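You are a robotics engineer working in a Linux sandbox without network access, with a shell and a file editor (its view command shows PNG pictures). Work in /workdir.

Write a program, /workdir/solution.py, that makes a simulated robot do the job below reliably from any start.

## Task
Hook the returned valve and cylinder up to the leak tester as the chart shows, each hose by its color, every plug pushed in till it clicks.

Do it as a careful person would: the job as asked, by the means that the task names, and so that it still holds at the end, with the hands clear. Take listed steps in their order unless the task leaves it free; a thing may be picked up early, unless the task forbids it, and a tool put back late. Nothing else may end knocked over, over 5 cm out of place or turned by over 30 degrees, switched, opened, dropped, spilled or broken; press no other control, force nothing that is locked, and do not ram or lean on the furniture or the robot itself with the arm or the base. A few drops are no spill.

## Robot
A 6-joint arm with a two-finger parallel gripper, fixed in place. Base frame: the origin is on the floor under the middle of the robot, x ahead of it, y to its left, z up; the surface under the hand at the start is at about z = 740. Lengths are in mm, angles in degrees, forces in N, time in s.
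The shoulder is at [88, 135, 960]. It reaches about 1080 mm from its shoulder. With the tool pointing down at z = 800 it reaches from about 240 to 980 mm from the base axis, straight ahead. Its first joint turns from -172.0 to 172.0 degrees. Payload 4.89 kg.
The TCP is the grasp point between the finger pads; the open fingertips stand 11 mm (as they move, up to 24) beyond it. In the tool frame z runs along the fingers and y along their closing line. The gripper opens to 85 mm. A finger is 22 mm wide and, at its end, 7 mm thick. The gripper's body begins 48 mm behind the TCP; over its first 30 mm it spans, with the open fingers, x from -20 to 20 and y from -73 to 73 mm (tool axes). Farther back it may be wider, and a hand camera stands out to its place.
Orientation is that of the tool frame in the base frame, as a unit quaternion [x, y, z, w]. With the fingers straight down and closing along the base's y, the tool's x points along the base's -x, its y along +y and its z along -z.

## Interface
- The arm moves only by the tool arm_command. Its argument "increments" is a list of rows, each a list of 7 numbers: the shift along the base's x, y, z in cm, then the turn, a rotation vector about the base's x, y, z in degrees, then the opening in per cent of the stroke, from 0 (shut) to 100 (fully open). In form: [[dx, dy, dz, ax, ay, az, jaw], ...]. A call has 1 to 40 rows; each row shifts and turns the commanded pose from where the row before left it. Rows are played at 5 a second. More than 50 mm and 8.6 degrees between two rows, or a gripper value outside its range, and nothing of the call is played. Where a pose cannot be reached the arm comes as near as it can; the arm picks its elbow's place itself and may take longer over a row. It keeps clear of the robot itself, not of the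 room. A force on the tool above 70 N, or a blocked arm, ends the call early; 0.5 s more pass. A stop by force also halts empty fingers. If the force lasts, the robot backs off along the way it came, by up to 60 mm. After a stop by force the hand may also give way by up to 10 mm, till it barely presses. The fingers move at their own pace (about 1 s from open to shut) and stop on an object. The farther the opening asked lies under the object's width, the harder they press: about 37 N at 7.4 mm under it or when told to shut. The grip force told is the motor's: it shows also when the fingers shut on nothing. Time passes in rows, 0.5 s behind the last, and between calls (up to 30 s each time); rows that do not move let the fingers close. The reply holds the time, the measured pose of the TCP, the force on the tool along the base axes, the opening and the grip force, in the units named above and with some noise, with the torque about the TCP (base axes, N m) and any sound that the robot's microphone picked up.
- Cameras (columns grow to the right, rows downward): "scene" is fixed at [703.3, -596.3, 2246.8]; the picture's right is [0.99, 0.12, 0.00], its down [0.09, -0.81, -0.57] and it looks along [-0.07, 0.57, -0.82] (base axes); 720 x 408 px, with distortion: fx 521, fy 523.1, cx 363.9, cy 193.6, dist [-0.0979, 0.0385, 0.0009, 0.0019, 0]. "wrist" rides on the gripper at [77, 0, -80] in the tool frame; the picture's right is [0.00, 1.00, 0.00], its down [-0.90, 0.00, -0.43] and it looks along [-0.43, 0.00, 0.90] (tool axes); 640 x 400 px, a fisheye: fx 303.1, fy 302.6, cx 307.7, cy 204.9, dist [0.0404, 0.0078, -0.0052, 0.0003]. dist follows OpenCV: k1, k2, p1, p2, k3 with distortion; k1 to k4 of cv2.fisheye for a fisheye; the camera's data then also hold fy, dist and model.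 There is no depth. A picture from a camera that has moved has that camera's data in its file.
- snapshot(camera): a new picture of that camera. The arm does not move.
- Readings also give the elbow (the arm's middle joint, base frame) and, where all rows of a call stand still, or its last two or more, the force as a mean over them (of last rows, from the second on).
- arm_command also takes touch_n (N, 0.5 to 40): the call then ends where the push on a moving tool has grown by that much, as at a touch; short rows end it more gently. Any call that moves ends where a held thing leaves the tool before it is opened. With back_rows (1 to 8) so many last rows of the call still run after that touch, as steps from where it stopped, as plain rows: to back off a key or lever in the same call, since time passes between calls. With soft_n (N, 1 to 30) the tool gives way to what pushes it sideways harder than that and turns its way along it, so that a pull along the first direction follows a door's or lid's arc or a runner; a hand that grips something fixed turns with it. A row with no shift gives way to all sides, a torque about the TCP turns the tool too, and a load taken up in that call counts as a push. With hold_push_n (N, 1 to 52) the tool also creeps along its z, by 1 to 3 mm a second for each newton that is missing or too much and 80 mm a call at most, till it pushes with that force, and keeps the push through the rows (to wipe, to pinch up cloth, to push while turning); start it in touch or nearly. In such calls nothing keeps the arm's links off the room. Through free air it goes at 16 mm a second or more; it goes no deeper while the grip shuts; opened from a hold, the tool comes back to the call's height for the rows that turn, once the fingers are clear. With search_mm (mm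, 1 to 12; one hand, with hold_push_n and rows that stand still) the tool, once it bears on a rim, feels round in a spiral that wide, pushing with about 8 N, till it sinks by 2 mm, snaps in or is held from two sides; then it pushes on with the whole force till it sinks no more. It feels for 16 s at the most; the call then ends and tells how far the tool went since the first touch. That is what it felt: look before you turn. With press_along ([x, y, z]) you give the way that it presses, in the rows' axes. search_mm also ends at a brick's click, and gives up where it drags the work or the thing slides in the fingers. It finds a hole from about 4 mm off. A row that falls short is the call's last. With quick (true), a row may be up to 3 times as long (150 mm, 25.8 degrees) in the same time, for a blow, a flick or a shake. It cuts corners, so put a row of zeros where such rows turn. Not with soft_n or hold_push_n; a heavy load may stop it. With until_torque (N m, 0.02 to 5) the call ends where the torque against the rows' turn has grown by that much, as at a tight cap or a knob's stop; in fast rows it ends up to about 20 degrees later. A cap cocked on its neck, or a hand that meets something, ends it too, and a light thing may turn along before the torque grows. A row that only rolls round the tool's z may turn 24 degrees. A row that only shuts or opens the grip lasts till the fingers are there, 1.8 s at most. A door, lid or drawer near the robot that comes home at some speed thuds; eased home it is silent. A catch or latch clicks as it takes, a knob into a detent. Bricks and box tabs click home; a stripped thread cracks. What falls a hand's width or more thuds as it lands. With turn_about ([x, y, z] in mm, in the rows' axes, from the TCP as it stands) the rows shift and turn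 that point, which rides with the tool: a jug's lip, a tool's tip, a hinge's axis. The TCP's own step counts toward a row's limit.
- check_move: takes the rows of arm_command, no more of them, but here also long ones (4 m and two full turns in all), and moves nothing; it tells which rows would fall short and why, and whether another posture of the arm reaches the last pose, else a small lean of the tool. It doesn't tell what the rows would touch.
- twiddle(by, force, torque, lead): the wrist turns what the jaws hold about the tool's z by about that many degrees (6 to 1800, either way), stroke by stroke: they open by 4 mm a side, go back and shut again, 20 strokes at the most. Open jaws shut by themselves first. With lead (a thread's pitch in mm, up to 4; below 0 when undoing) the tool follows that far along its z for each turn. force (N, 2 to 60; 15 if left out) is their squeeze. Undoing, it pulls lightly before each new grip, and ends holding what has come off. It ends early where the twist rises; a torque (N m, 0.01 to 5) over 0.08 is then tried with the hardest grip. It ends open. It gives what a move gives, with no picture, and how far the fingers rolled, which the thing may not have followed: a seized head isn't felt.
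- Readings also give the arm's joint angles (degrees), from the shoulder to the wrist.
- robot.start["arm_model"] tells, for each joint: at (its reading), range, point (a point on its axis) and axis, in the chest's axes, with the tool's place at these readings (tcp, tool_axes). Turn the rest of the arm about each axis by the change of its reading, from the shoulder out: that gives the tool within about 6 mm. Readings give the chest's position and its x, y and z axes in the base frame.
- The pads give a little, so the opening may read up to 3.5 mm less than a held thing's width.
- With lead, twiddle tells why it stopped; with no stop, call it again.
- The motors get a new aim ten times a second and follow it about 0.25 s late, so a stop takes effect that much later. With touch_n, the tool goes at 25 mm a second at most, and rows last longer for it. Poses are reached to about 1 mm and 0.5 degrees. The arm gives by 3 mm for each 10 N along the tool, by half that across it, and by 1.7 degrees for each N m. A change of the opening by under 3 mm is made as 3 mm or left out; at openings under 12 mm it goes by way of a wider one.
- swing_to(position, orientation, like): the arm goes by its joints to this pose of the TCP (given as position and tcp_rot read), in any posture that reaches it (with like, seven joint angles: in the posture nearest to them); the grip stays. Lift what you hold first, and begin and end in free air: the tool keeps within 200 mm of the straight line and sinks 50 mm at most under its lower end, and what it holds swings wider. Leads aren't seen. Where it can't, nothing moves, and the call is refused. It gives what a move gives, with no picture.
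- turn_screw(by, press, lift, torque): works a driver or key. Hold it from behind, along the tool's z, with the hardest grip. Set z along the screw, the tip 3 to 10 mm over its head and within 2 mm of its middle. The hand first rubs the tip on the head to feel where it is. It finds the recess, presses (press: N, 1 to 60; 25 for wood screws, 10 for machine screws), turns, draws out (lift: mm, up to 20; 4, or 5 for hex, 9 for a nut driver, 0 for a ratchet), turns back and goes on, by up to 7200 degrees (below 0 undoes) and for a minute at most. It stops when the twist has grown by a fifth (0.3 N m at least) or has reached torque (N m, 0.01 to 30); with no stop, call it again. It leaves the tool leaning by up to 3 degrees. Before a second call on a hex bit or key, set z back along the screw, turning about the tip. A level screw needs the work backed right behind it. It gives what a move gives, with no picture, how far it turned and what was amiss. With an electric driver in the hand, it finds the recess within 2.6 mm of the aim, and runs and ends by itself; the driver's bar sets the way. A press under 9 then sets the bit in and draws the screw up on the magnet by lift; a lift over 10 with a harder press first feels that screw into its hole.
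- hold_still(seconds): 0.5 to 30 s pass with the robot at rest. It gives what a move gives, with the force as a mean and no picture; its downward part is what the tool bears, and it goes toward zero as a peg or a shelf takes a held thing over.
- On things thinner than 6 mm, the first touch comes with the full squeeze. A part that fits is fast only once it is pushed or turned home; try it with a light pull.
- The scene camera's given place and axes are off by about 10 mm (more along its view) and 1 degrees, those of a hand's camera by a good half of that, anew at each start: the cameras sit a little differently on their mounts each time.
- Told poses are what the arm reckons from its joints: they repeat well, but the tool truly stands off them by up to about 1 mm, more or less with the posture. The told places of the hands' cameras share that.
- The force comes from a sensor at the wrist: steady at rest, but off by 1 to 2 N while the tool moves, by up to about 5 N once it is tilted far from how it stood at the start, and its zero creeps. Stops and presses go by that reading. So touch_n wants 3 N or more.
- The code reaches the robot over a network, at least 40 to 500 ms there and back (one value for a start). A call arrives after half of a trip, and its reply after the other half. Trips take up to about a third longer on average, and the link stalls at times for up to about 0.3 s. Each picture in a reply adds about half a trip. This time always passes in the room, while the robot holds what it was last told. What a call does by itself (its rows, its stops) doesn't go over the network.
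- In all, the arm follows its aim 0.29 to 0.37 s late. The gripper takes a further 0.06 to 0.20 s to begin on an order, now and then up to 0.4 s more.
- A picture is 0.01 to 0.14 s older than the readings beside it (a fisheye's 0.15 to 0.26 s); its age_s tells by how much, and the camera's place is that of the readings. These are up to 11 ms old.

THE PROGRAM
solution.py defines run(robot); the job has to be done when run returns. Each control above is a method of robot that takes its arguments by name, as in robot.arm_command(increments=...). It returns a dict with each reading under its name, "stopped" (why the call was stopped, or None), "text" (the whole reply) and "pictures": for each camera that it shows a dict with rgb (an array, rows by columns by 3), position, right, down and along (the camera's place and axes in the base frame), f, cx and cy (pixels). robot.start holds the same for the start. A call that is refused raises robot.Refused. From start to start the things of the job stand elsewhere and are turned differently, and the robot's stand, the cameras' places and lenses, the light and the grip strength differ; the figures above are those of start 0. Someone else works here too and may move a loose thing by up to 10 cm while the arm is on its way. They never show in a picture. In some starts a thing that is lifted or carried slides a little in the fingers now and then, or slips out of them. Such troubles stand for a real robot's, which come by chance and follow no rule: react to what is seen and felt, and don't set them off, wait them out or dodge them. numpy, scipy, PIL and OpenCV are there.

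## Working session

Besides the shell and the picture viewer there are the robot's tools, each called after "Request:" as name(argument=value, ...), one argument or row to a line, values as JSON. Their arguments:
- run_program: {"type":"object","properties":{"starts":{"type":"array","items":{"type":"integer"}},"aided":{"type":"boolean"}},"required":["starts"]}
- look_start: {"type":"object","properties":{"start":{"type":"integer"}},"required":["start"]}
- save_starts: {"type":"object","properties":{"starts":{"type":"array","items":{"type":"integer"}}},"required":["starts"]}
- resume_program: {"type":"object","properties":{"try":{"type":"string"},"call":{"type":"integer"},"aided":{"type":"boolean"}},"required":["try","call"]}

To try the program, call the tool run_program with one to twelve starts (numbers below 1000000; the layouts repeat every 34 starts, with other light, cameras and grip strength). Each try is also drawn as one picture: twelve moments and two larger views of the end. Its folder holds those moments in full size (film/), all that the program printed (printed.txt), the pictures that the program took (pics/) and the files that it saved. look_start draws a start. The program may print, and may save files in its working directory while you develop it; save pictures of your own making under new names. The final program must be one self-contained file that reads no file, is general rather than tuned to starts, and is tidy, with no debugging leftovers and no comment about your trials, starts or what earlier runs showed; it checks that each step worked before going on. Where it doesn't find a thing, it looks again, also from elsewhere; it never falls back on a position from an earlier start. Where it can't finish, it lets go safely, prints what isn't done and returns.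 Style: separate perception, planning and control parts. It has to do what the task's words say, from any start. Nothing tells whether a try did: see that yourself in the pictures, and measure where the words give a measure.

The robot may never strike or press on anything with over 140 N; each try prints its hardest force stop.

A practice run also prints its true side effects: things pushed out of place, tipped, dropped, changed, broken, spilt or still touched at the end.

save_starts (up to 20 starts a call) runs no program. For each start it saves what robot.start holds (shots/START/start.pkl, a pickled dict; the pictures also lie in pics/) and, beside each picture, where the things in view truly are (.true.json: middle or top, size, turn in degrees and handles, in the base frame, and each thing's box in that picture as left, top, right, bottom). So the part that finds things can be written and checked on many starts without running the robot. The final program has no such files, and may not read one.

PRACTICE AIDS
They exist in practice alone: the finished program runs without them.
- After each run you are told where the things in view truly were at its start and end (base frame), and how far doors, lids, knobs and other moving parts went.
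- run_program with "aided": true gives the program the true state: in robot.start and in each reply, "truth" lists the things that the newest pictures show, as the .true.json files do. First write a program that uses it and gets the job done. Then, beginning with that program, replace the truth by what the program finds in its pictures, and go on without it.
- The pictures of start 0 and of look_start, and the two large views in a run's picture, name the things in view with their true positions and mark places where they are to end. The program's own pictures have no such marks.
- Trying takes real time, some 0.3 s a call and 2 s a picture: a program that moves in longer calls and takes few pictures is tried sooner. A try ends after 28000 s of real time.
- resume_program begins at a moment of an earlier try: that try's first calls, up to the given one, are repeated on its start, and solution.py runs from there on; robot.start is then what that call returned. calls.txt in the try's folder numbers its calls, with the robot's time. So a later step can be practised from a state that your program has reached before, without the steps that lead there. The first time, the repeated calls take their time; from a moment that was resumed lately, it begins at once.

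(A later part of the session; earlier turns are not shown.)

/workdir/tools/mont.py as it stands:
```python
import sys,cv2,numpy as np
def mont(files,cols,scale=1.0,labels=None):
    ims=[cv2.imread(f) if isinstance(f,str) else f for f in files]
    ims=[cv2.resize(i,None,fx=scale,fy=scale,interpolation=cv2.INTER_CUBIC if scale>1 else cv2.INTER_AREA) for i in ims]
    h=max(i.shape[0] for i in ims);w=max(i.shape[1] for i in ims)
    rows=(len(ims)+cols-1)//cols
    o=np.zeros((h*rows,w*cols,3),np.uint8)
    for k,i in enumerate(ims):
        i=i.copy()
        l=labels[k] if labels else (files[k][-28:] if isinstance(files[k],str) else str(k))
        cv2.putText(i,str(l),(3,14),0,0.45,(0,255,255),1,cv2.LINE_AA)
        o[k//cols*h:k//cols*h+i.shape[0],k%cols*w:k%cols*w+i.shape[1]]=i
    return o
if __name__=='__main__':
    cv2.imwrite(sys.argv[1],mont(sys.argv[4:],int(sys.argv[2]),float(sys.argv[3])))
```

View /workdir/v/a.png

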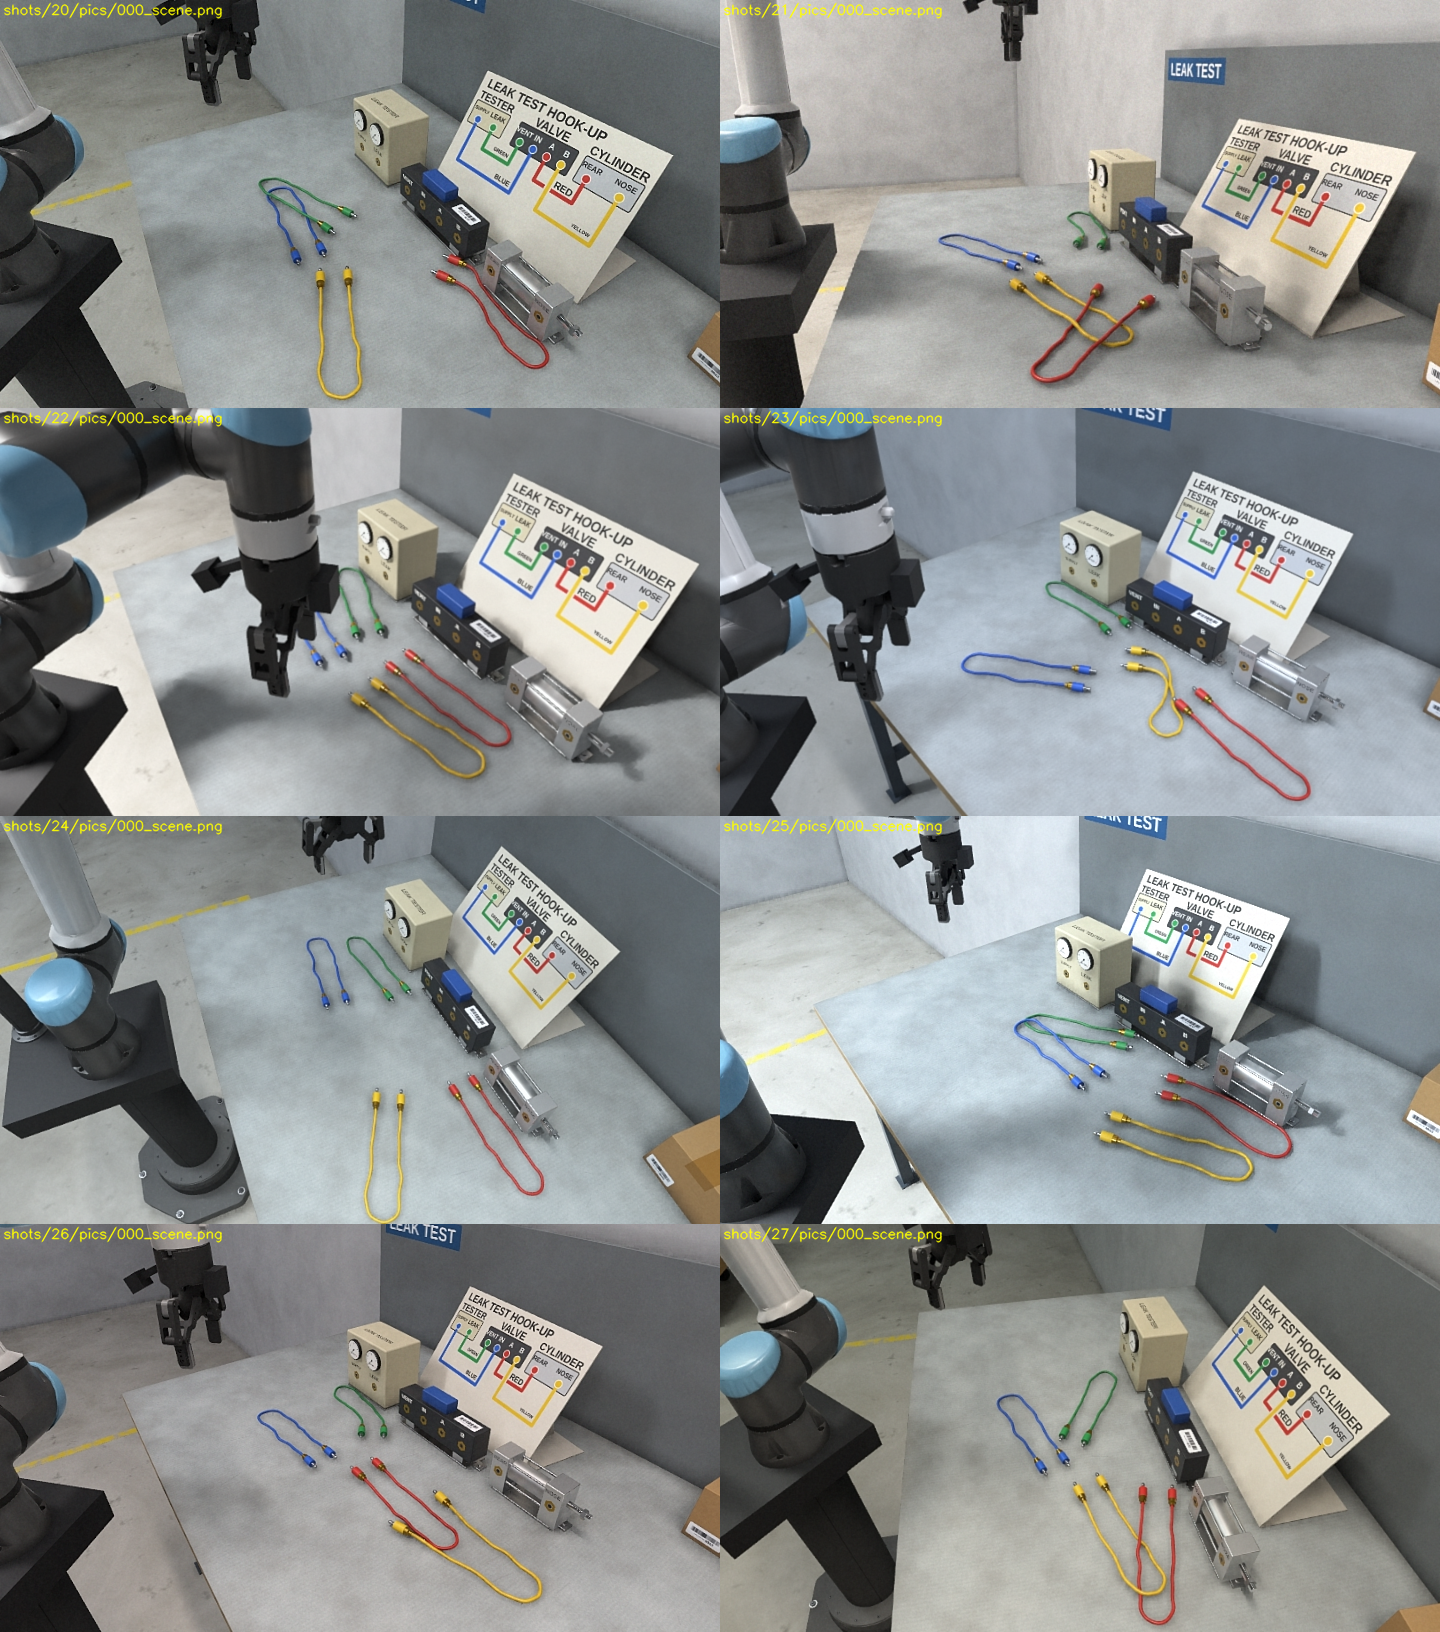

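View /workdir/v/b.png

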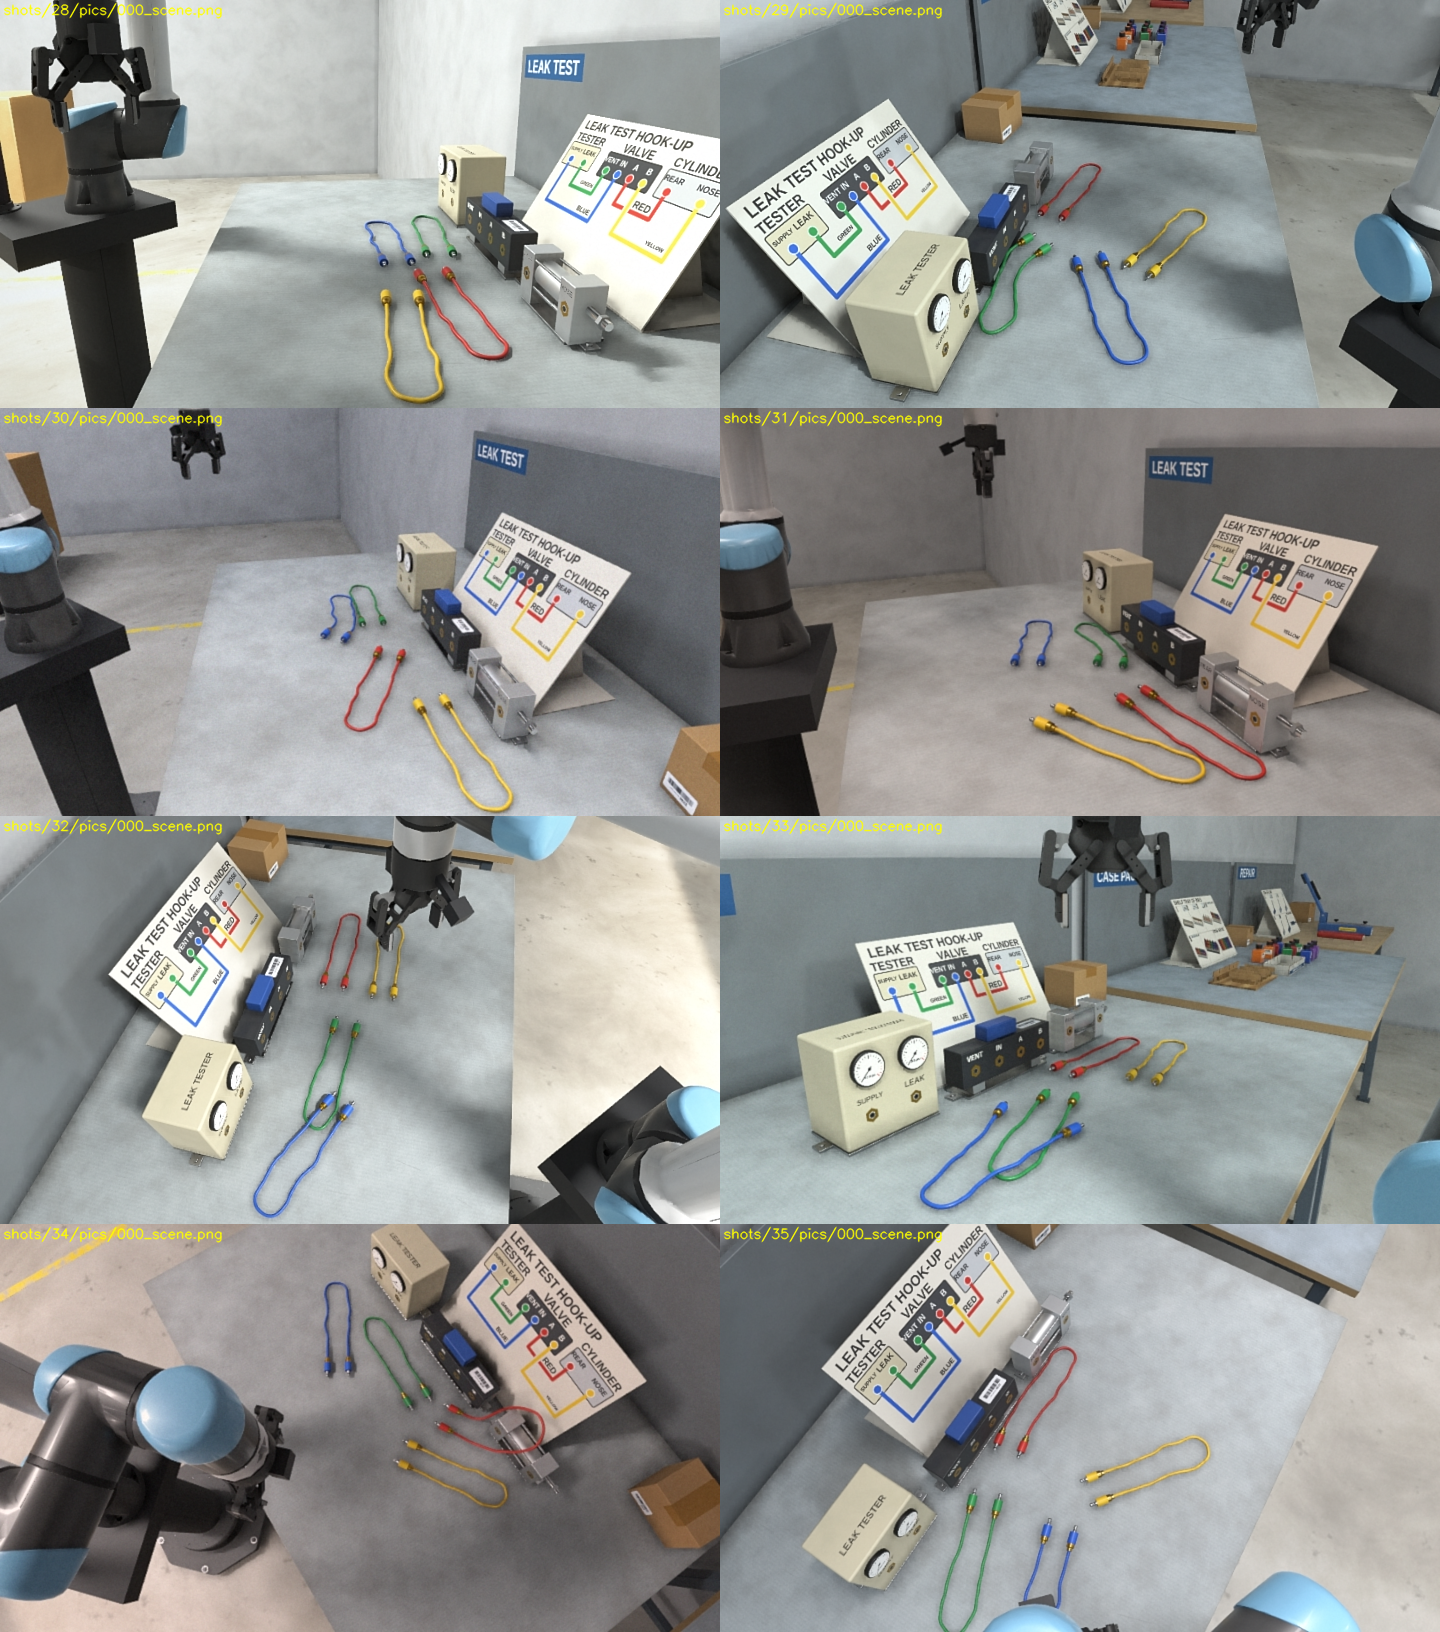

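View /workdir/v/c.png

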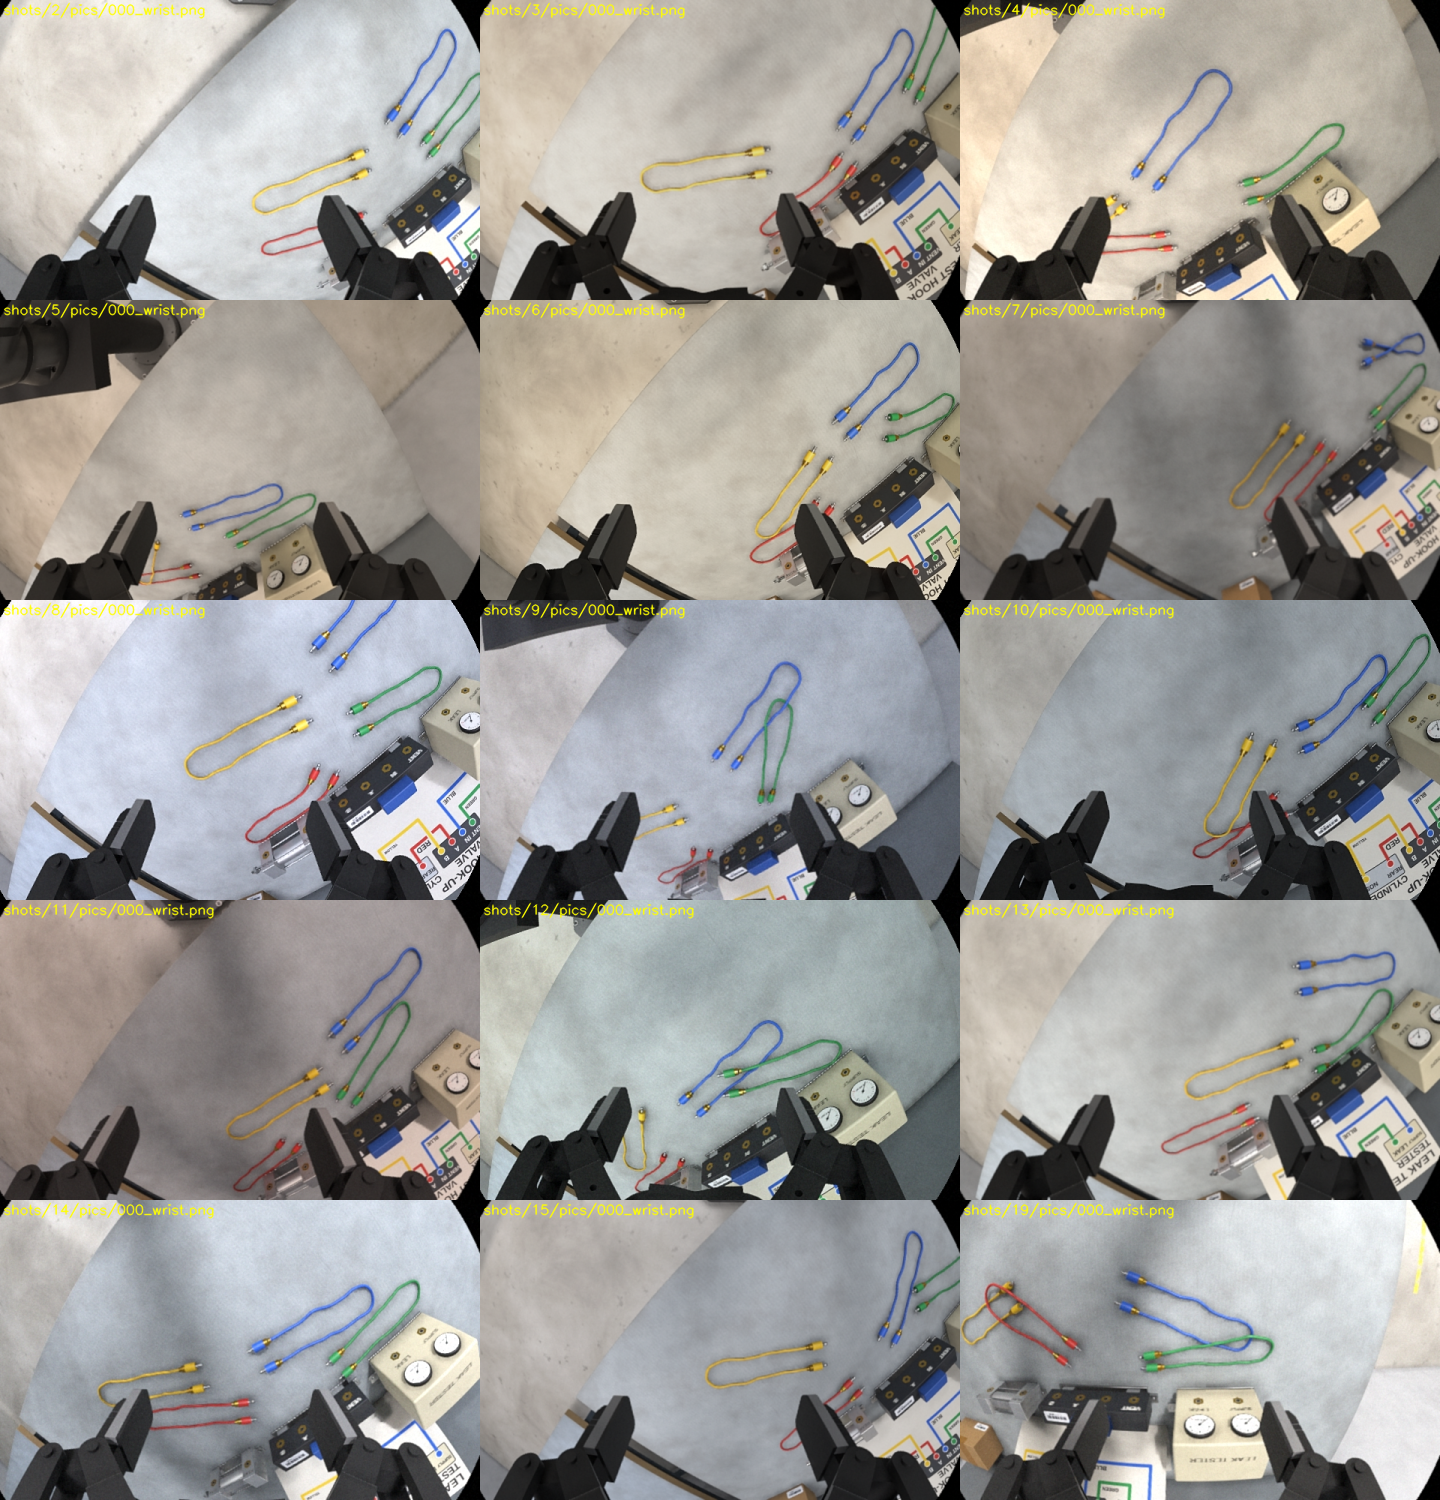

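```bash
cd /workdir; cat > tools/cam.py <<'E'
import numpy as np, cv2, pickle, json
from scipy.spatial.transform import Rotation as Rot
def axes(p): return np.array([p['right'],p['down'],p['along']],float).T
def project(p,X):
    X=np.atleast_2d(np.asarray(X,float)); c=(X-np.asarray(p['position']))@axes(p)
    d=p['dist']
    if p['model']=='fisheye':
        r=np.hypot(c[:,0],c[:,1]); t=np.arctan2(r,c[:,2]); t2=t*t
        s=t*(1+t2*(d[0]+t2*(d[1]+t2*(d[2]+t2*d[3]))))/np.maximum(r,1e-9)
        x,y=c[:,0]*s,c[:,1]*s
    else:
        a,b=c[:,0]/c[:,2],c[:,1]/c[:,2]; r2=a*a+b*b; k=1+r2*(d[0]+r2*(d[1]+r2*d[4]))
        x=a*k+2*d[2]*a*b+d[3]*(r2+2*a*a); y=b*k+d[2]*(r2+2*b*b)+2*d[3]*a*b
    return np.c_[p['f']*x+p['cx'],p['fy']*y+p['cy']]
def rays(p,uv):
    uv=np.atleast_2d(np.asarray(uv,float)); K=np.array([[p['f'],0,p['cx']],[0,p['fy'],p['cy']],[0,0,1]])
    if p['model']=='fisheye':
        x=(uv[:,0]-p['cx'])/p['f'];y=(uv[:,1]-p['cy'])/p['fy'];r=np.hypot(x,y);t=r.copy();d=p['dist']
        for _ in range(10):
            t2=t*t;t=r/(1+t2*(d[0]+t2*(d[1]+t2*(d[2]+t2*d[3]))))
        s=np.sin(t)/np.maximum(r,1e-9);c=np.c_[x*s,y*s,np.cos(t)]
    else:
        n=cv2.undistortPoints(uv.reshape(-1,1,2),K,np.array(p['dist'],float)).reshape(-1,2);c=np.c_[n,np.ones(len(n))];c/=np.linalg.norm(c,axis=1)[:,None]
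    return c@axes(p).T
def onplane(p,uv,z):
    r=rays(p,uv);o=np.asarray(p['position']);return o+r*((z-o[2])/r[:,2])[:,None]
def tri(obs):
    A=np.zeros((3,3));b=np.zeros(3)
    for p,uv in obs:
        r=rays(p,uv)[0];M=np.eye(3)-np.outer(r,r);A+=M;b+=M@np.asarray(p['position'])
    return np.linalg.solve(A,b)
def start(s): return pickle.load(open(f'/workdir/shots/{s}/start.pkl','rb'))
def crop(rgb,x0,y0,x1,y1,k,step=10):
    im=cv2.resize(rgb[y0:y1,x0:x1,::-1].copy(),None,fx=k,fy=k,interpolation=cv2.INTER_CUBIC)
    for x in range(-(-x0//step)*step,x1,step):
        X=int((x-x0+.5)*k);cv2.line(im,(X,0),(X,6),(0,255,255));cv2.putText(im,str(x),(X-10,18),0,.35,(0,255,255))
    for y in range(-(-y0//step)*step,y1,step):
        Y=int((y-y0+.5)*k);cv2.line(im,(0,Y),(6,Y),(0,255,255));cv2.putText(im,str(y),(8,Y+4),0,.35,(0,255,255))
    return im
E
python3 - <<'E'
import sys; sys.path.insert(0,'tools')
from cam import *
d=start(2);p=d['pictures']['scene']
print(p['position'])
print(onplane(p,[[385,192],[415,207],[420,220],[470,262],[492,290],[545,333]],740).round())
t=json.load(open('shots/2/pics/000_scene.true.json'))['things']
for x in t: print(x)
cv2.imwrite('v/a.png',crop(p['rgb'],360,100,620,350,5,20))
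d=start(22);cv2.imwrite('v/b.png',crop(d['pictures']['scene']['rgb'],170,0,400,300,4,20))
E
```

```text
[ 973.8 -464.9 1192.6]
[[503. 621. 740.]
 [616. 556. 740.]
 [655. 486. 740.]
 [814. 338. 740.]
 [875. 256. 740.]
 [977. 169. 740.]]
{'name': 'blue air hose', 'centre': [444.0, 322.0, 744.0], 'corners': [[558.0, 280.0, 748.0], [375.0, 390.0, 743.0], [347.0, 356.0, 743.0], [530.0, 236.0, 748.0]], 'top_z': 748.0, 'box': [276, 207, 337, 246]}
{'name': 'blue hose plug', 'centre': [549.0, 224.0, 748.0], 'size': [17.0, 17.0, 50.0], 'yaw': 73.0, 'tilt': 90, 'foot_top_z': [740.0, 757.0], 'box': [313, 244, 328, 259]}
{'name': 'blue hose plug', 'centre': [578.0, 268.0, 748.0], 'size': [17.0, 17.0, 50.0], 'yaw': -146.0, 'tilt': 90, 'foot_top_z': [740.0, 757.0], 'box': [336, 238, 351, 252]}
{'name': 'green air hose', 'centre': [505.0, 461.0, 744.0], 'corners': [[612.0, 405.0, 748.0], [451.0, 537.0, 743.0], [417.0, 514.0, 743.0], [578.0, 365.0, 748.0]], 'top_z': 748.0, 'box': [333, 193, 384, 227]}
{'name': 'green hose plug', 'centre': [596.0, 350.0, 748.0], 'size': [17.0, 17.0, 50.0], 'yaw': -166.0, 'tilt': 90, 'foot_top_z': [740.0, 757.0], 'box': [363, 225, 375, 237]}
{'name': 'green hose plug', 'centre': [630.0, 390.0, 748.0], 'size': [17.0, 17.0, 50.0], 'yaw': -174.0, 'tilt': 90, 'foot_top_z': [740.0, 757.0], 'box': [383, 221, 397, 233]}
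{'name': 'red air hose', 'centre': [876.0, 87.0, 744.0], 'corners': [[863.0, 208.0, 748.0], [814.0, 191.0, 748.0], [892.0, -16.0, 743.0], [927.0, -6.0, 743.0]], 'top_z': 748.0, 'box': [440, 293, 495, 405]}
{'name': 'red hose plug', 'centre': [807.0, 213.0, 748.0], 'size': [17.0, 17.0, 50.0], 'yaw': 167.0, 'tilt': 90, 'foot_top_z': [740.0, 757.0], 'box': [439, 278, 450, 296]}
{'name': 'red hose plug', 'centre': [856.0, 229.0, 748.0], 'size': [17.0, 17.0, 50.0], 'yaw': 37.0, 'tilt': 90, 'foot_top_z': [740.0, 757.0], 'box': [469, 280, 479, 299]}
{'name': 'yellow air hose', 'centre': [723.0, 44.0, 744.0], 'corners': [[695.0, 162.0, 748.0], [648.0, 140.0, 748.0], [746.0, -51.0, 743.0], [785.0, -27.0, 743.0]], 'top_z': 748.0, 'box': [332, 284, 383, 383]}
{'name': 'yellow hose plug', 'centre': [638.0, 160.0, 748.0], 'size': [17.0, 17.0, 50.0], 'yaw': 172.0, 'tilt': 90, 'foot_top_z': [740.0, 757.0], 'box': [340, 269, 351, 287]}
{'name': 'yellow hose plug', 'centre': [685.0, 183.0, 748.0], 'size': [17.0, 17.0, 50.0], 'yaw': 155.0, 'tilt': 90, 'foot_top_z': [740.0, 757.0], 'box': [369, 269, 379, 287]}
```

View /workdir/v/a.png

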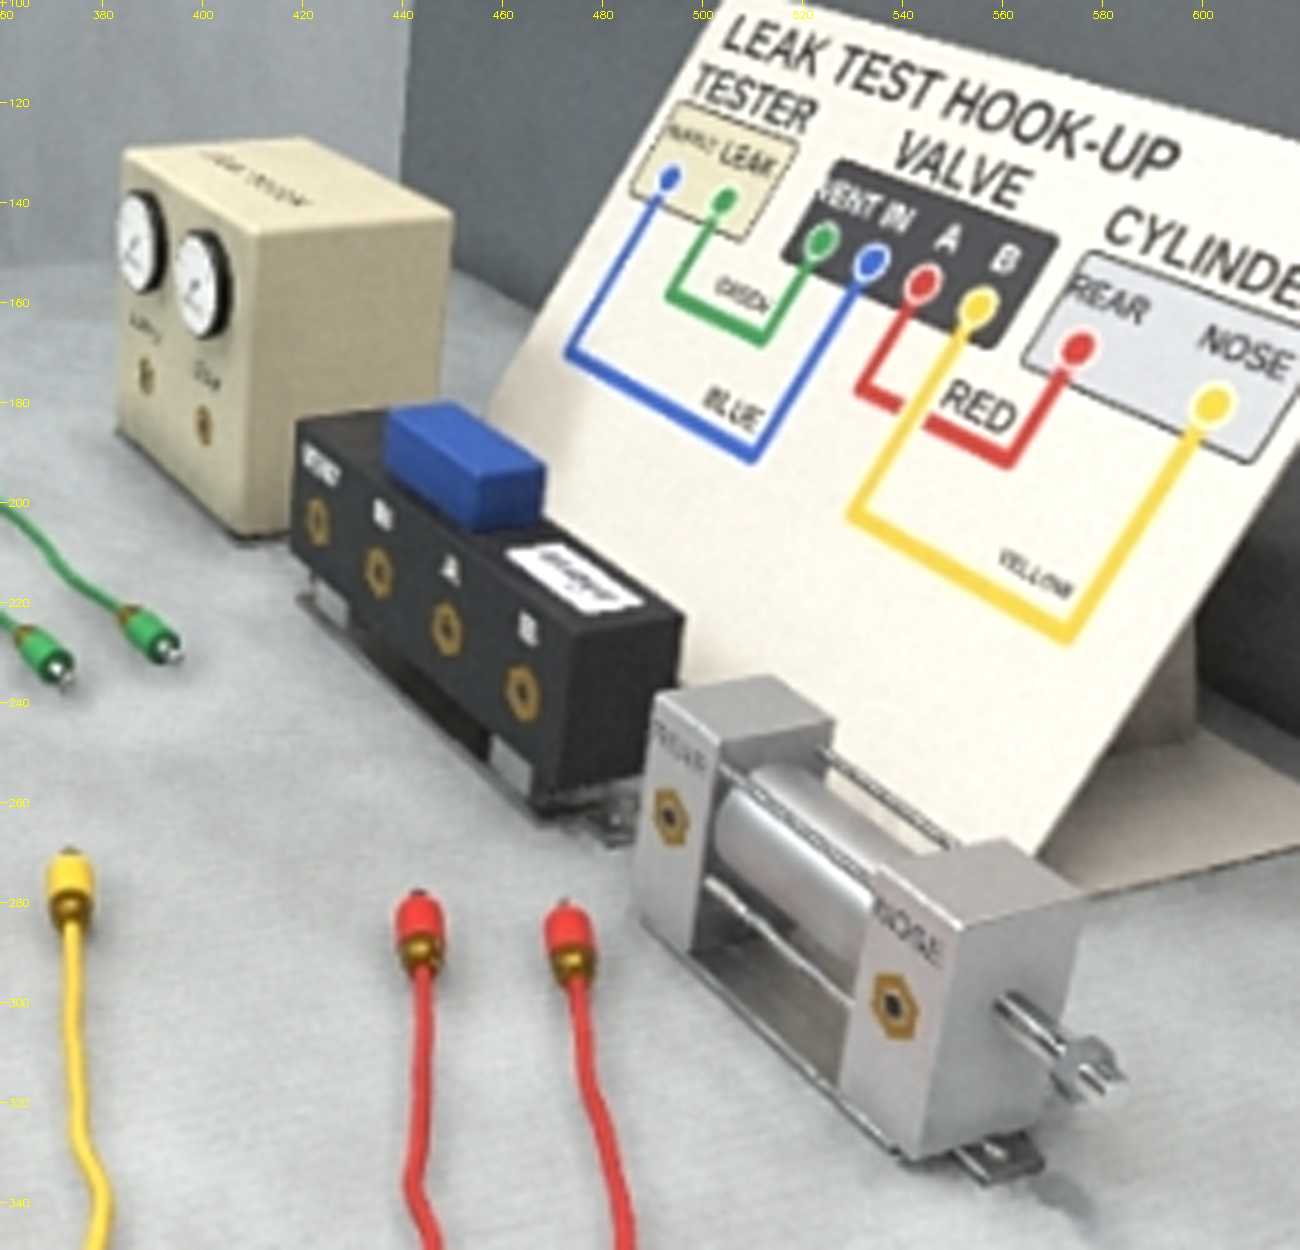

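View /workdir/v/b.png

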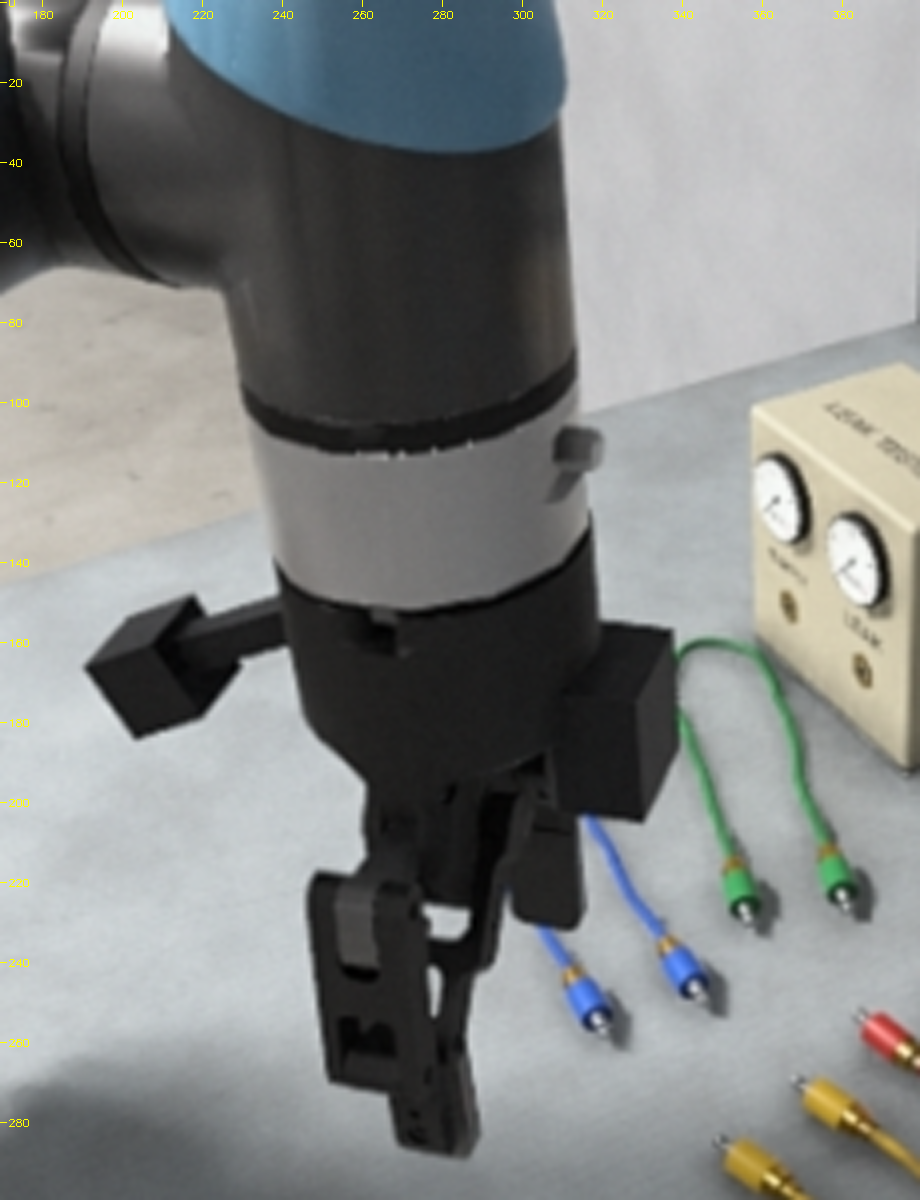

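```bash
cd /workdir; mkdir -p dev; cat > dev/base.py <<'E'
import numpy as np, pickle, os, time
from scipy.spatial.transform import Rotation as Rot

def pose_R(psi,tau):
    psi,tau=np.radians([psi,tau]); f=np.array([np.cos(psi),np.sin(psi),0]); up=np.array([0,0,1.])
    z=np.sin(tau)*f-np.cos(tau)*up; x=-(np.cos(tau)*f+np.sin(tau)*up)
    return np.c_[x,np.cross(z,x),z]
class Arm:
    def __init__(s,robot):
        s.r=robot; s.jaw=100; s.n=0; s.take(robot.start,'start')
    def take(s,r,tag=''):
        s.last=r; s.p=np.array(r['position'],float); s.R=Rot.from_quat(r['tcp_rot']).as_matrix()
        print(s.n,tag,'t',r['clock'],'p',r['position'],'F',r['wrist_force'],'T',r['wrist_torque'],'w',r['grip_width'],r['gripper_force'],'stop',r['stopped'],list(r.get('pictures',{})))
        pickle.dump(r,open(f'r{s.n:03d}_{tag}.pkl','wb')); s.n+=1
        return r
    def rows(s,p,R,jaw,step=40,astep=8):
        d=np.asarray(p,float)-s.p; w=Rot.from_matrix(R@s.R.T).as_rotvec(degrees=True)
        n=max(1,int(np.ceil(max(np.linalg.norm(d)/step,np.linalg.norm(w)/astep))))
        return [[*(d/n/10).tolist(),*(w/n).tolist(),jaw]]*n
    def go(s,p,R=None,jaw=None,step=40,astep=8,tag='go',wait=0,**k):
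        R=s.R if R is None else R
        if jaw is not None: s.jaw=jaw
        rows=s.rows(p,R,s.jaw,step,astep)+[[0,0,0,0,0,0,s.jaw]]*wait
        while rows:
            r=s.take(s.r.arm_command(increments=rows[:40],**k),tag); rows=rows[40:]
            if r['stopped']: break
        print('   err',(s.p-p).round(2),Rot.from_matrix(s.R@R.T).as_rotvec(degrees=True).round(2),r['joint angles'])
        return r
    def grip(s,jaw,tag='grip'):
        s.jaw=jaw; return s.take(s.r.arm_command(increments=[[0,0,0,0,0,0,jaw]]),tag)
    def snap(s,cam='wrist',tag='snap'):
        return s.take(s.r.snapshot(camera=cam),tag+'_'+cam)
E
cat dev/base.py > solution.py; cat >> solution.py <<'E'
def run(robot):
    a=Arm(robot); print(os.getcwd(), os.path.exists('/workdir/tools/cam.py'), dir(robot))
    f=np.array([np.cos(np.radians(46)),np.sin(np.radians(46)),0]); l=np.array([-f[1],f[0],0]); up=np.array([0,0,1.])
    c=np.array([735,412,740.])
    r=a.go(c-200*f+250*up,pose_R(46,10)); print(r['text']); r=a.snap(); print(r['text'])
    for s in (200,0,-200):
        a.go(c-130*f+s*l+120*up,pose_R(46,20)); a.snap()
    for s in (-170,-25,180):
        a.go(c-70*f+s*l+70*up,pose_R(46,25)); a.snap(); 
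    a.snap('scene')
    a.go(c-200*f+150*up,pose_R(46,0))
    a.go([638,160,800],pose_R(115,0)); a.snap()
    a.go([638,160,800],pose_R(25,0)); a.snap()
    a.go([638,160,950],pose_R(25,0))
    a.go([830,-130,950],pose_R(23,0)); a.snap('scene')
    a.grip(20); a.snap('scene'); a.snap()
    a.go([830,-130,950],pose_R(-67,0)); a.snap('scene')
    a.grip(45); a.snap('scene')
    a.grip(0); a.snap('scene');a.snap()
E
```

```text
(no output)
```

Request:
run_program(
  starts=[2],
  aided=true,
)

```text
start 2: the program crashed; ended at 4 s after 2 calls; force stops 0; side effects: none; picture: runs/004_start2/film.png
truly, at the start (base frame, mm): blue air hose middle [444.0, 322.0, 744.0]; blue hose plug middle [549.0, 224.0, 748.0], turned 73.0 degrees; blue hose plug middle [578.0, 268.0, 748.0], turned -146.0 degrees; green air hose middle [505.0, 461.0, 744.0]; green hose plug middle [596.0, 350.0, 748.0], turned -166.0 degrees; green hose plug middle [630.0, 390.0, 748.0], turned -174.0 degrees; red air hose middle [876.0, 87.0, 744.0]; red hose plug middle [807.0, 213.0, 748.0], turned 167.0 degrees; red hose plug middle [856.0, 229.0, 748.0], turned 37.0 degrees; yellow air hose middle [723.0, 44.0, 744.0]; yellow hose plug middle [638.0, 160.0, 748.0], turned 172.0 degrees; yellow hose plug middle [685.0, 183.0, 748.0], turned 155.0 degrees
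truly, at the end (base frame, mm): blue air hose middle [444.0, 322.0, 744.0]; blue hose plug middle [549.0, 224.0, 748.0], turned 73.0 degrees; blue hose plug middle [578.0, 268.0, 748.0], turned -146.0 degrees; green air hose middle [505.0, 461.0, 744.0]; green hose plug middle [596.0, 350.0, 748.0], turned -166.0 degrees; green hose plug middle [630.0, 390.0, 748.0], turned -174.0 degrees; red air hose middle [876.0, 87.0, 744.0]; red hose plug middle [807.0, 213.0, 748.0], turned 167.0 degrees; red hose plug middle [856.0, 229.0, 748.0], turned 37.0 degrees; yellow air hose middle [723.0, 44.0, 744.0]; yellow hose plug middle [638.0, 160.0, 748.0], turned 172.0 degrees; yellow hose plug middle [685.0, 183.0, 748.0], turned 155.0 degrees; hook-up chart middle [910.0, 539.0, 873.0], turned -45.0 degrees
0 start t 0.0 p [529.7, -99.0, 1052.2] F [0.0, 0.0, 0.0] T [0.0, 0.0, 0.0] w 85.3 0.1 stop None ['scene', 'wrist']
/workdir/runs/004_start2 True ['Refused', '__class__', '__delattr__', '__dict__', '__dir__', '__doc__', '__eq__', '__firstlineno__', '__format__', '__ge__', '__getattr__', '__getattribute__', '__getstate__', '__gt__', '__hash__', '__init__', '__init_subclass__', '__le__', '__lt__', '__module__', '__ne__', '__new__', '__reduce__', '__reduce_ex__', '__repr__', '__setattr__', '__sizeof__', '__static_attributes__', '__str__', '__subclasshook__', '__weakref__', '_answer', '_n', 'start']
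1 go t 3.0 p [595.7, 268.5, 989.9] F [-0.1, -0.1, -0.1] T [0.01, -0.04, 0.0] w 85.3 0.1 stop None []
   err [-0.37  0.37 -0.1 ] [-0.13 -0.03  0.07] [11.4, 11.9, 0.0, 102.5, 122.7, 84.4, -34.3]
clock: 3.0
position: [595.7, 268.5, 989.9]
tcp_rot: [-0.39, 0.917, 0.033, 0.08]
wrist_force: [-0.1, -0.1, -0.1]
wrist_torque: [0.01, -0.04, 0.0]
grip_width: 85.3
gripper_force: 0.1
joint angles: [11.4, 11.9, 0.0, 102.5, 122.7, 84.4, -34.3]
elbow: [144.0, 23.9, 1376.1]
joints allow a turn about the tool's z of: [210.0, -140.0]
chest position: [0.0, -0.1, 960.0]
chest axes: [[1.0, 0.0001, 0.0], [-0.0001, 1.0, 0.0], [0.0, 0.0, 1.0]]
Traceback (most recent call last):
  File "solution.py", line 37, in run
    r=a.go(c-200*f+250*up,pose_R(46,10)); print(r['text']); r=a.snap(); print(r['text'])
                                                              ~~~~~~^^
  File "solution.py", line 32, in snap
    return s.take(s.r.snapshot(camera=cam),tag+'_'+cam)
           ~~~~~~^^^^^^^^^^^^^^^^^^^^^^^^^^^^^^^^^^^^^^
  File "solution.py", line 12, in take
    s.last=r; s.p=np.array(r['position'],float); s.R=Rot.from_quat(r['tcp_rot']).as_matrix()
                           ~^^^^^^^^^^^^
KeyError: 'position'
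```

```bash
cd /workdir; python3 - <<'E'
import re
for fn in ('dev/base.py','solution.py'):
    s=open(fn).read()
    s=s.replace("        return s.take(s.r.snapshot(camera=cam),tag+'_'+cam)","""        r=s.r.snapshot(camera=cam); r['tcp_p']=s.p; r['tcp_R']=s.R; r['width']=s.last['grip_width']
        pickle.dump(r,open(f'r{s.n:03d}_{tag}_{cam}.pkl','wb')); print(s.n,tag,cam,r.get('clock')); s.n+=1
        return r""")
    open(fn,'w').write(s)
E
```

```text
(no output)
```

Request:
run_program(
  starts=[2],
  aided=true,
)

```text
start 2: the program ran to its end; ended at 44 s after 33 calls; force stops 0; side effects: none; picture: runs/005_start2/film.png
truly, at the start (base frame, mm): blue air hose middle [444.0, 322.0, 744.0]; blue hose plug middle [549.0, 224.0, 748.0], turned 73.0 degrees; blue hose plug middle [578.0, 268.0, 748.0], turned -146.0 degrees; green air hose middle [505.0, 461.0, 744.0]; green hose plug middle [596.0, 350.0, 748.0], turned -166.0 degrees; green hose plug middle [630.0, 390.0, 748.0], turned -174.0 degrees; red air hose middle [876.0, 87.0, 744.0]; red hose plug middle [807.0, 213.0, 748.0], turned 167.0 degrees; red hose plug middle [856.0, 229.0, 748.0], turned 37.0 degrees; yellow air hose middle [723.0, 44.0, 744.0]; yellow hose plug middle [638.0, 160.0, 748.0], turned 172.0 degrees; yellow hose plug middle [685.0, 183.0, 748.0], turned 155.0 degrees
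truly, at the end (base frame, mm): blue air hose middle [444.0, 322.0, 744.0]; blue hose plug middle [549.0, 224.0, 748.0], turned 73.0 degrees; red air hose middle [876.0, 87.0, 744.0]; red hose plug middle [807.0, 213.0, 748.0], turned 167.0 degrees; red hose plug middle [856.0, 229.0, 748.0], turned 37.0 degrees; yellow air hose middle [723.0, 44.0, 744.0]; yellow hose plug middle [638.0, 160.0, 748.0], turned 172.0 degrees
None
7 go t 10.6 p [789.3, 179.4, 859.2] F [0.3, -0.4, 0.1] T [0.01, 0.02, 0.04] w 85.3 0.1 stop None []
   err [ 0.74 -0.15 -0.8 ] [ 0.32 -0.14  0.07] [-1.3, 37.4, 0.0, 89.6, 140.9, 75.2, -45.5]
8 snap wrist None
9 go t 12.6 p [808.8, 244.2, 810.0] F [-0.3, -0.4, 0.0] T [0.05, -0.06, 0.03] w 85.3 0.0 stop None []
   err [0.14 0.65 0.  ] [-0.16 -0.03 -0.1 ] [3.1, 45.0, 0.0, 87.1, 151.0, 73.4, -40.1]
10 snap wrist None
11 go t 14.7 p [703.8, 344.2, 810.0] F [-0.1, -0.1, -0.1] T [0.02, -0.03, 0.01] w 85.3 0.0 stop None []
   err [-0.56 -0.08  0.  ] [-0.22 -0.18 -0.13] [13.2, 39.3, 0.0, 99.8, 160.7, 77.0, -30.3]
12 snap wrist None
13 go t 17.3 p [557.2, 486.6, 810.4] F [-0.3, 0.4, -0.1] T [-0.04, -0.06, 0.01] w 85.3 0.1 stop None []
   err [ 0.31 -0.08  0.4 ] [ 0.31  0.05 -0.12] [31.0, 36.3, 0.0, 107.0, 167.7, 83.6, -13.5]
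14 snap wrist None
15 snap scene None
16 go t 20.3 p [595.7, 267.4, 890.3] F [0.1, 0.1, -0.4] T [-0.03, 0.02, -0.02] w 85.3 0.1 stop None []
   err [-0.37 -0.73  0.3 ] [ 0.04 -0.11  0.01] [13.6, 22.1, 0.0, 102.3, 124.5, 89.9, -32.5]
17 go t 23.1 p [639.0, 160.2, 800.0] F [0.1, 0.0, -0.3] T [-0.01, 0.0, -0.02] w 85.3 0.1 stop None []
   err [1.  0.2 0. ] [-0.13  0.22  0.16] [2.6, 30.5, 0.0, 105.8, 136.1, 90.1, -112.6]
18 snap wrist None
19 go t 26.9 p [637.9, 160.7, 800.0] F [0.1, -0.3, -0.7] T [0.03, -0.02, -0.02] w 85.3 0.0 stop None []
   err [-0.1  0.7  0. ] [-0.19  0.31  0.07] [2.7, 30.5, 0.0, 105.8, 135.9, 90.2, -22.4]
20 snap wrist None
21 go t 29.1 p [637.2, 160.1, 950.0] F [0.2, -0.3, -0.8] T [0.05, 0.02, -0.02] w 85.3 0.1 stop None []
   err [-0.8  0.1  0. ] [-0.22 -0.05  0.18] [2.7, 18.1, 0.0, 97.9, 116.0, 90.2, -22.6]
22 go t 31.9 p [829.4, -130.2, 950.5] F [0.5, 0.4, -0.6] T [-0.05, 0.06, -0.04] w 85.3 0.0 stop None []
   err [-0.6 -0.2  0.5] [ 0.09  0.14 -0.16] [-19.5, 42.3, 0.0, 59.7, 101.8, 89.9, -42.4]
23 snap scene None
24 grip t 34.5 p [829.4, -129.8, 950.0] F [-0.3, 0.5, -0.5] T [-0.06, -0.04, -0.03] w 17.6 0.1 stop None []
25 snap scene None
26 snap wrist None
27 go t 38.7 p [831.5, -129.7, 950.0] F [0.5, -0.1, -0.1] T [0.0, 0.05, -0.03] w 17.2 0.0 stop None []
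   err [1.5 0.3 0. ] [0. 0. 0.] [-19.4, 42.5, 0.0, 59.4, 101.9, 90.0, 47.6]
28 snap scene None
29 grip t 40.7 p [830.7, -130.1, 950.0] F [0.3, -0.3, -0.1] T [0.06, 0.04, -0.01] w 38.4 0.1 stop None []
30 snap scene None
31 grip t 42.9 p [830.7, -130.1, 950.0] F [-0.1, -0.6, -0.4] T [0.09, -0.01, -0.01] w 0.0 22.9 stop None []
32 snap scene None
33 snap wrist None
```

```bash
cd /workdir; ls runs/*/ runs/005*/pics
```

```text
runs/002_start1/:
pics

runs/004_start2/:
calls.txt
film
film.png
pics
printed.txt
r000_start.pkl
r001_go.pkl
solution.py

runs/005_start2/:
calls.txt
film
film.png
pics
printed.txt
r000_start.pkl
r001_go.pkl
r002_snap_wrist.pkl
r003_go.pkl
r004_snap_wrist.pkl
r005_go.pkl
r006_snap_wrist.pkl
r007_go.pkl
r008_snap_wrist.pkl
r009_go.pkl
r010_snap_wrist.pkl
r011_go.pkl
r012_snap_wrist.pkl
r013_go.pkl
r014_snap_wrist.pkl
r015_snap_scene.pkl
r016_go.pkl
r017_go.pkl
r018_snap_wrist.pkl
r019_go.pkl
r020_snap_wrist.pkl
r021_go.pkl
r022_go.pkl
r023_snap_scene.pkl
r024_grip.pkl
r025_snap_scene.pkl
r026_snap_wrist.pkl
r027_go.pkl
r028_snap_scene.pkl
r029_grip.pkl
r030_snap_scene.pkl
r031_grip.pkl
r032_snap_scene.pkl
r033_snap_wrist.pkl
solution.py

runs/005_start2/pics:
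000_scene.json
000_scene.png
000_wrist.json
000_wrist.png
002_wrist.json
002_wrist.png
005_wrist.json
005_wrist.png
007_wrist.json
007_wrist.png
009_wrist.json
009_wrist.png
012_wrist.json
012_wrist.png
014_wrist.json
014_wrist.png
017_wrist.json
017_wrist.png
018_scene.json
018_scene.png
022_wrist.json
022_wrist.png
024_wrist.json
024_wrist.png
028_scene.json
028_scene.png
030_scene.json
030_scene.png
031_wrist.json
031_wrist.png
033_scene.json
033_scene.png
035_scene.json
035_scene.png
037_scene.json
037_scene.png
038_wrist.json
038_wrist.png
```

```bash
cd /workdir; R=runs/005_start2; cat $R/calls.txt | cut -c1-150 | head -20; python3 tools/mont.py v/a.png 2 1.2 $R/pics/0{02,05,07,09,12,14,17,22}_wrist.png; python3 tools/mont.py v/b.png 2 1.1 $R/pics/0{18,28,30,33,35,37}_scene.png $R/pics/0{31,38}_wrist.png
```

```text
1 3.0 s arm_command
2 3.2 s snapshot
3 5.7 s arm_command
4 5.9 s snapshot
5 8.2 s arm_command
6 8.4 s snapshot
7 10.6 s arm_command
8 10.8 s snapshot
9 12.6 s arm_command
10 12.9 s snapshot
11 14.7 s arm_command
12 15.0 s snapshot
13 17.3 s arm_command
14 17.5 s snapshot
15 18.0 s snapshot
16 20.3 s arm_command
17 23.1 s arm_command
18 23.3 s snapshot
19 26.9 s arm_command
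20 27.2 s snapshot
```

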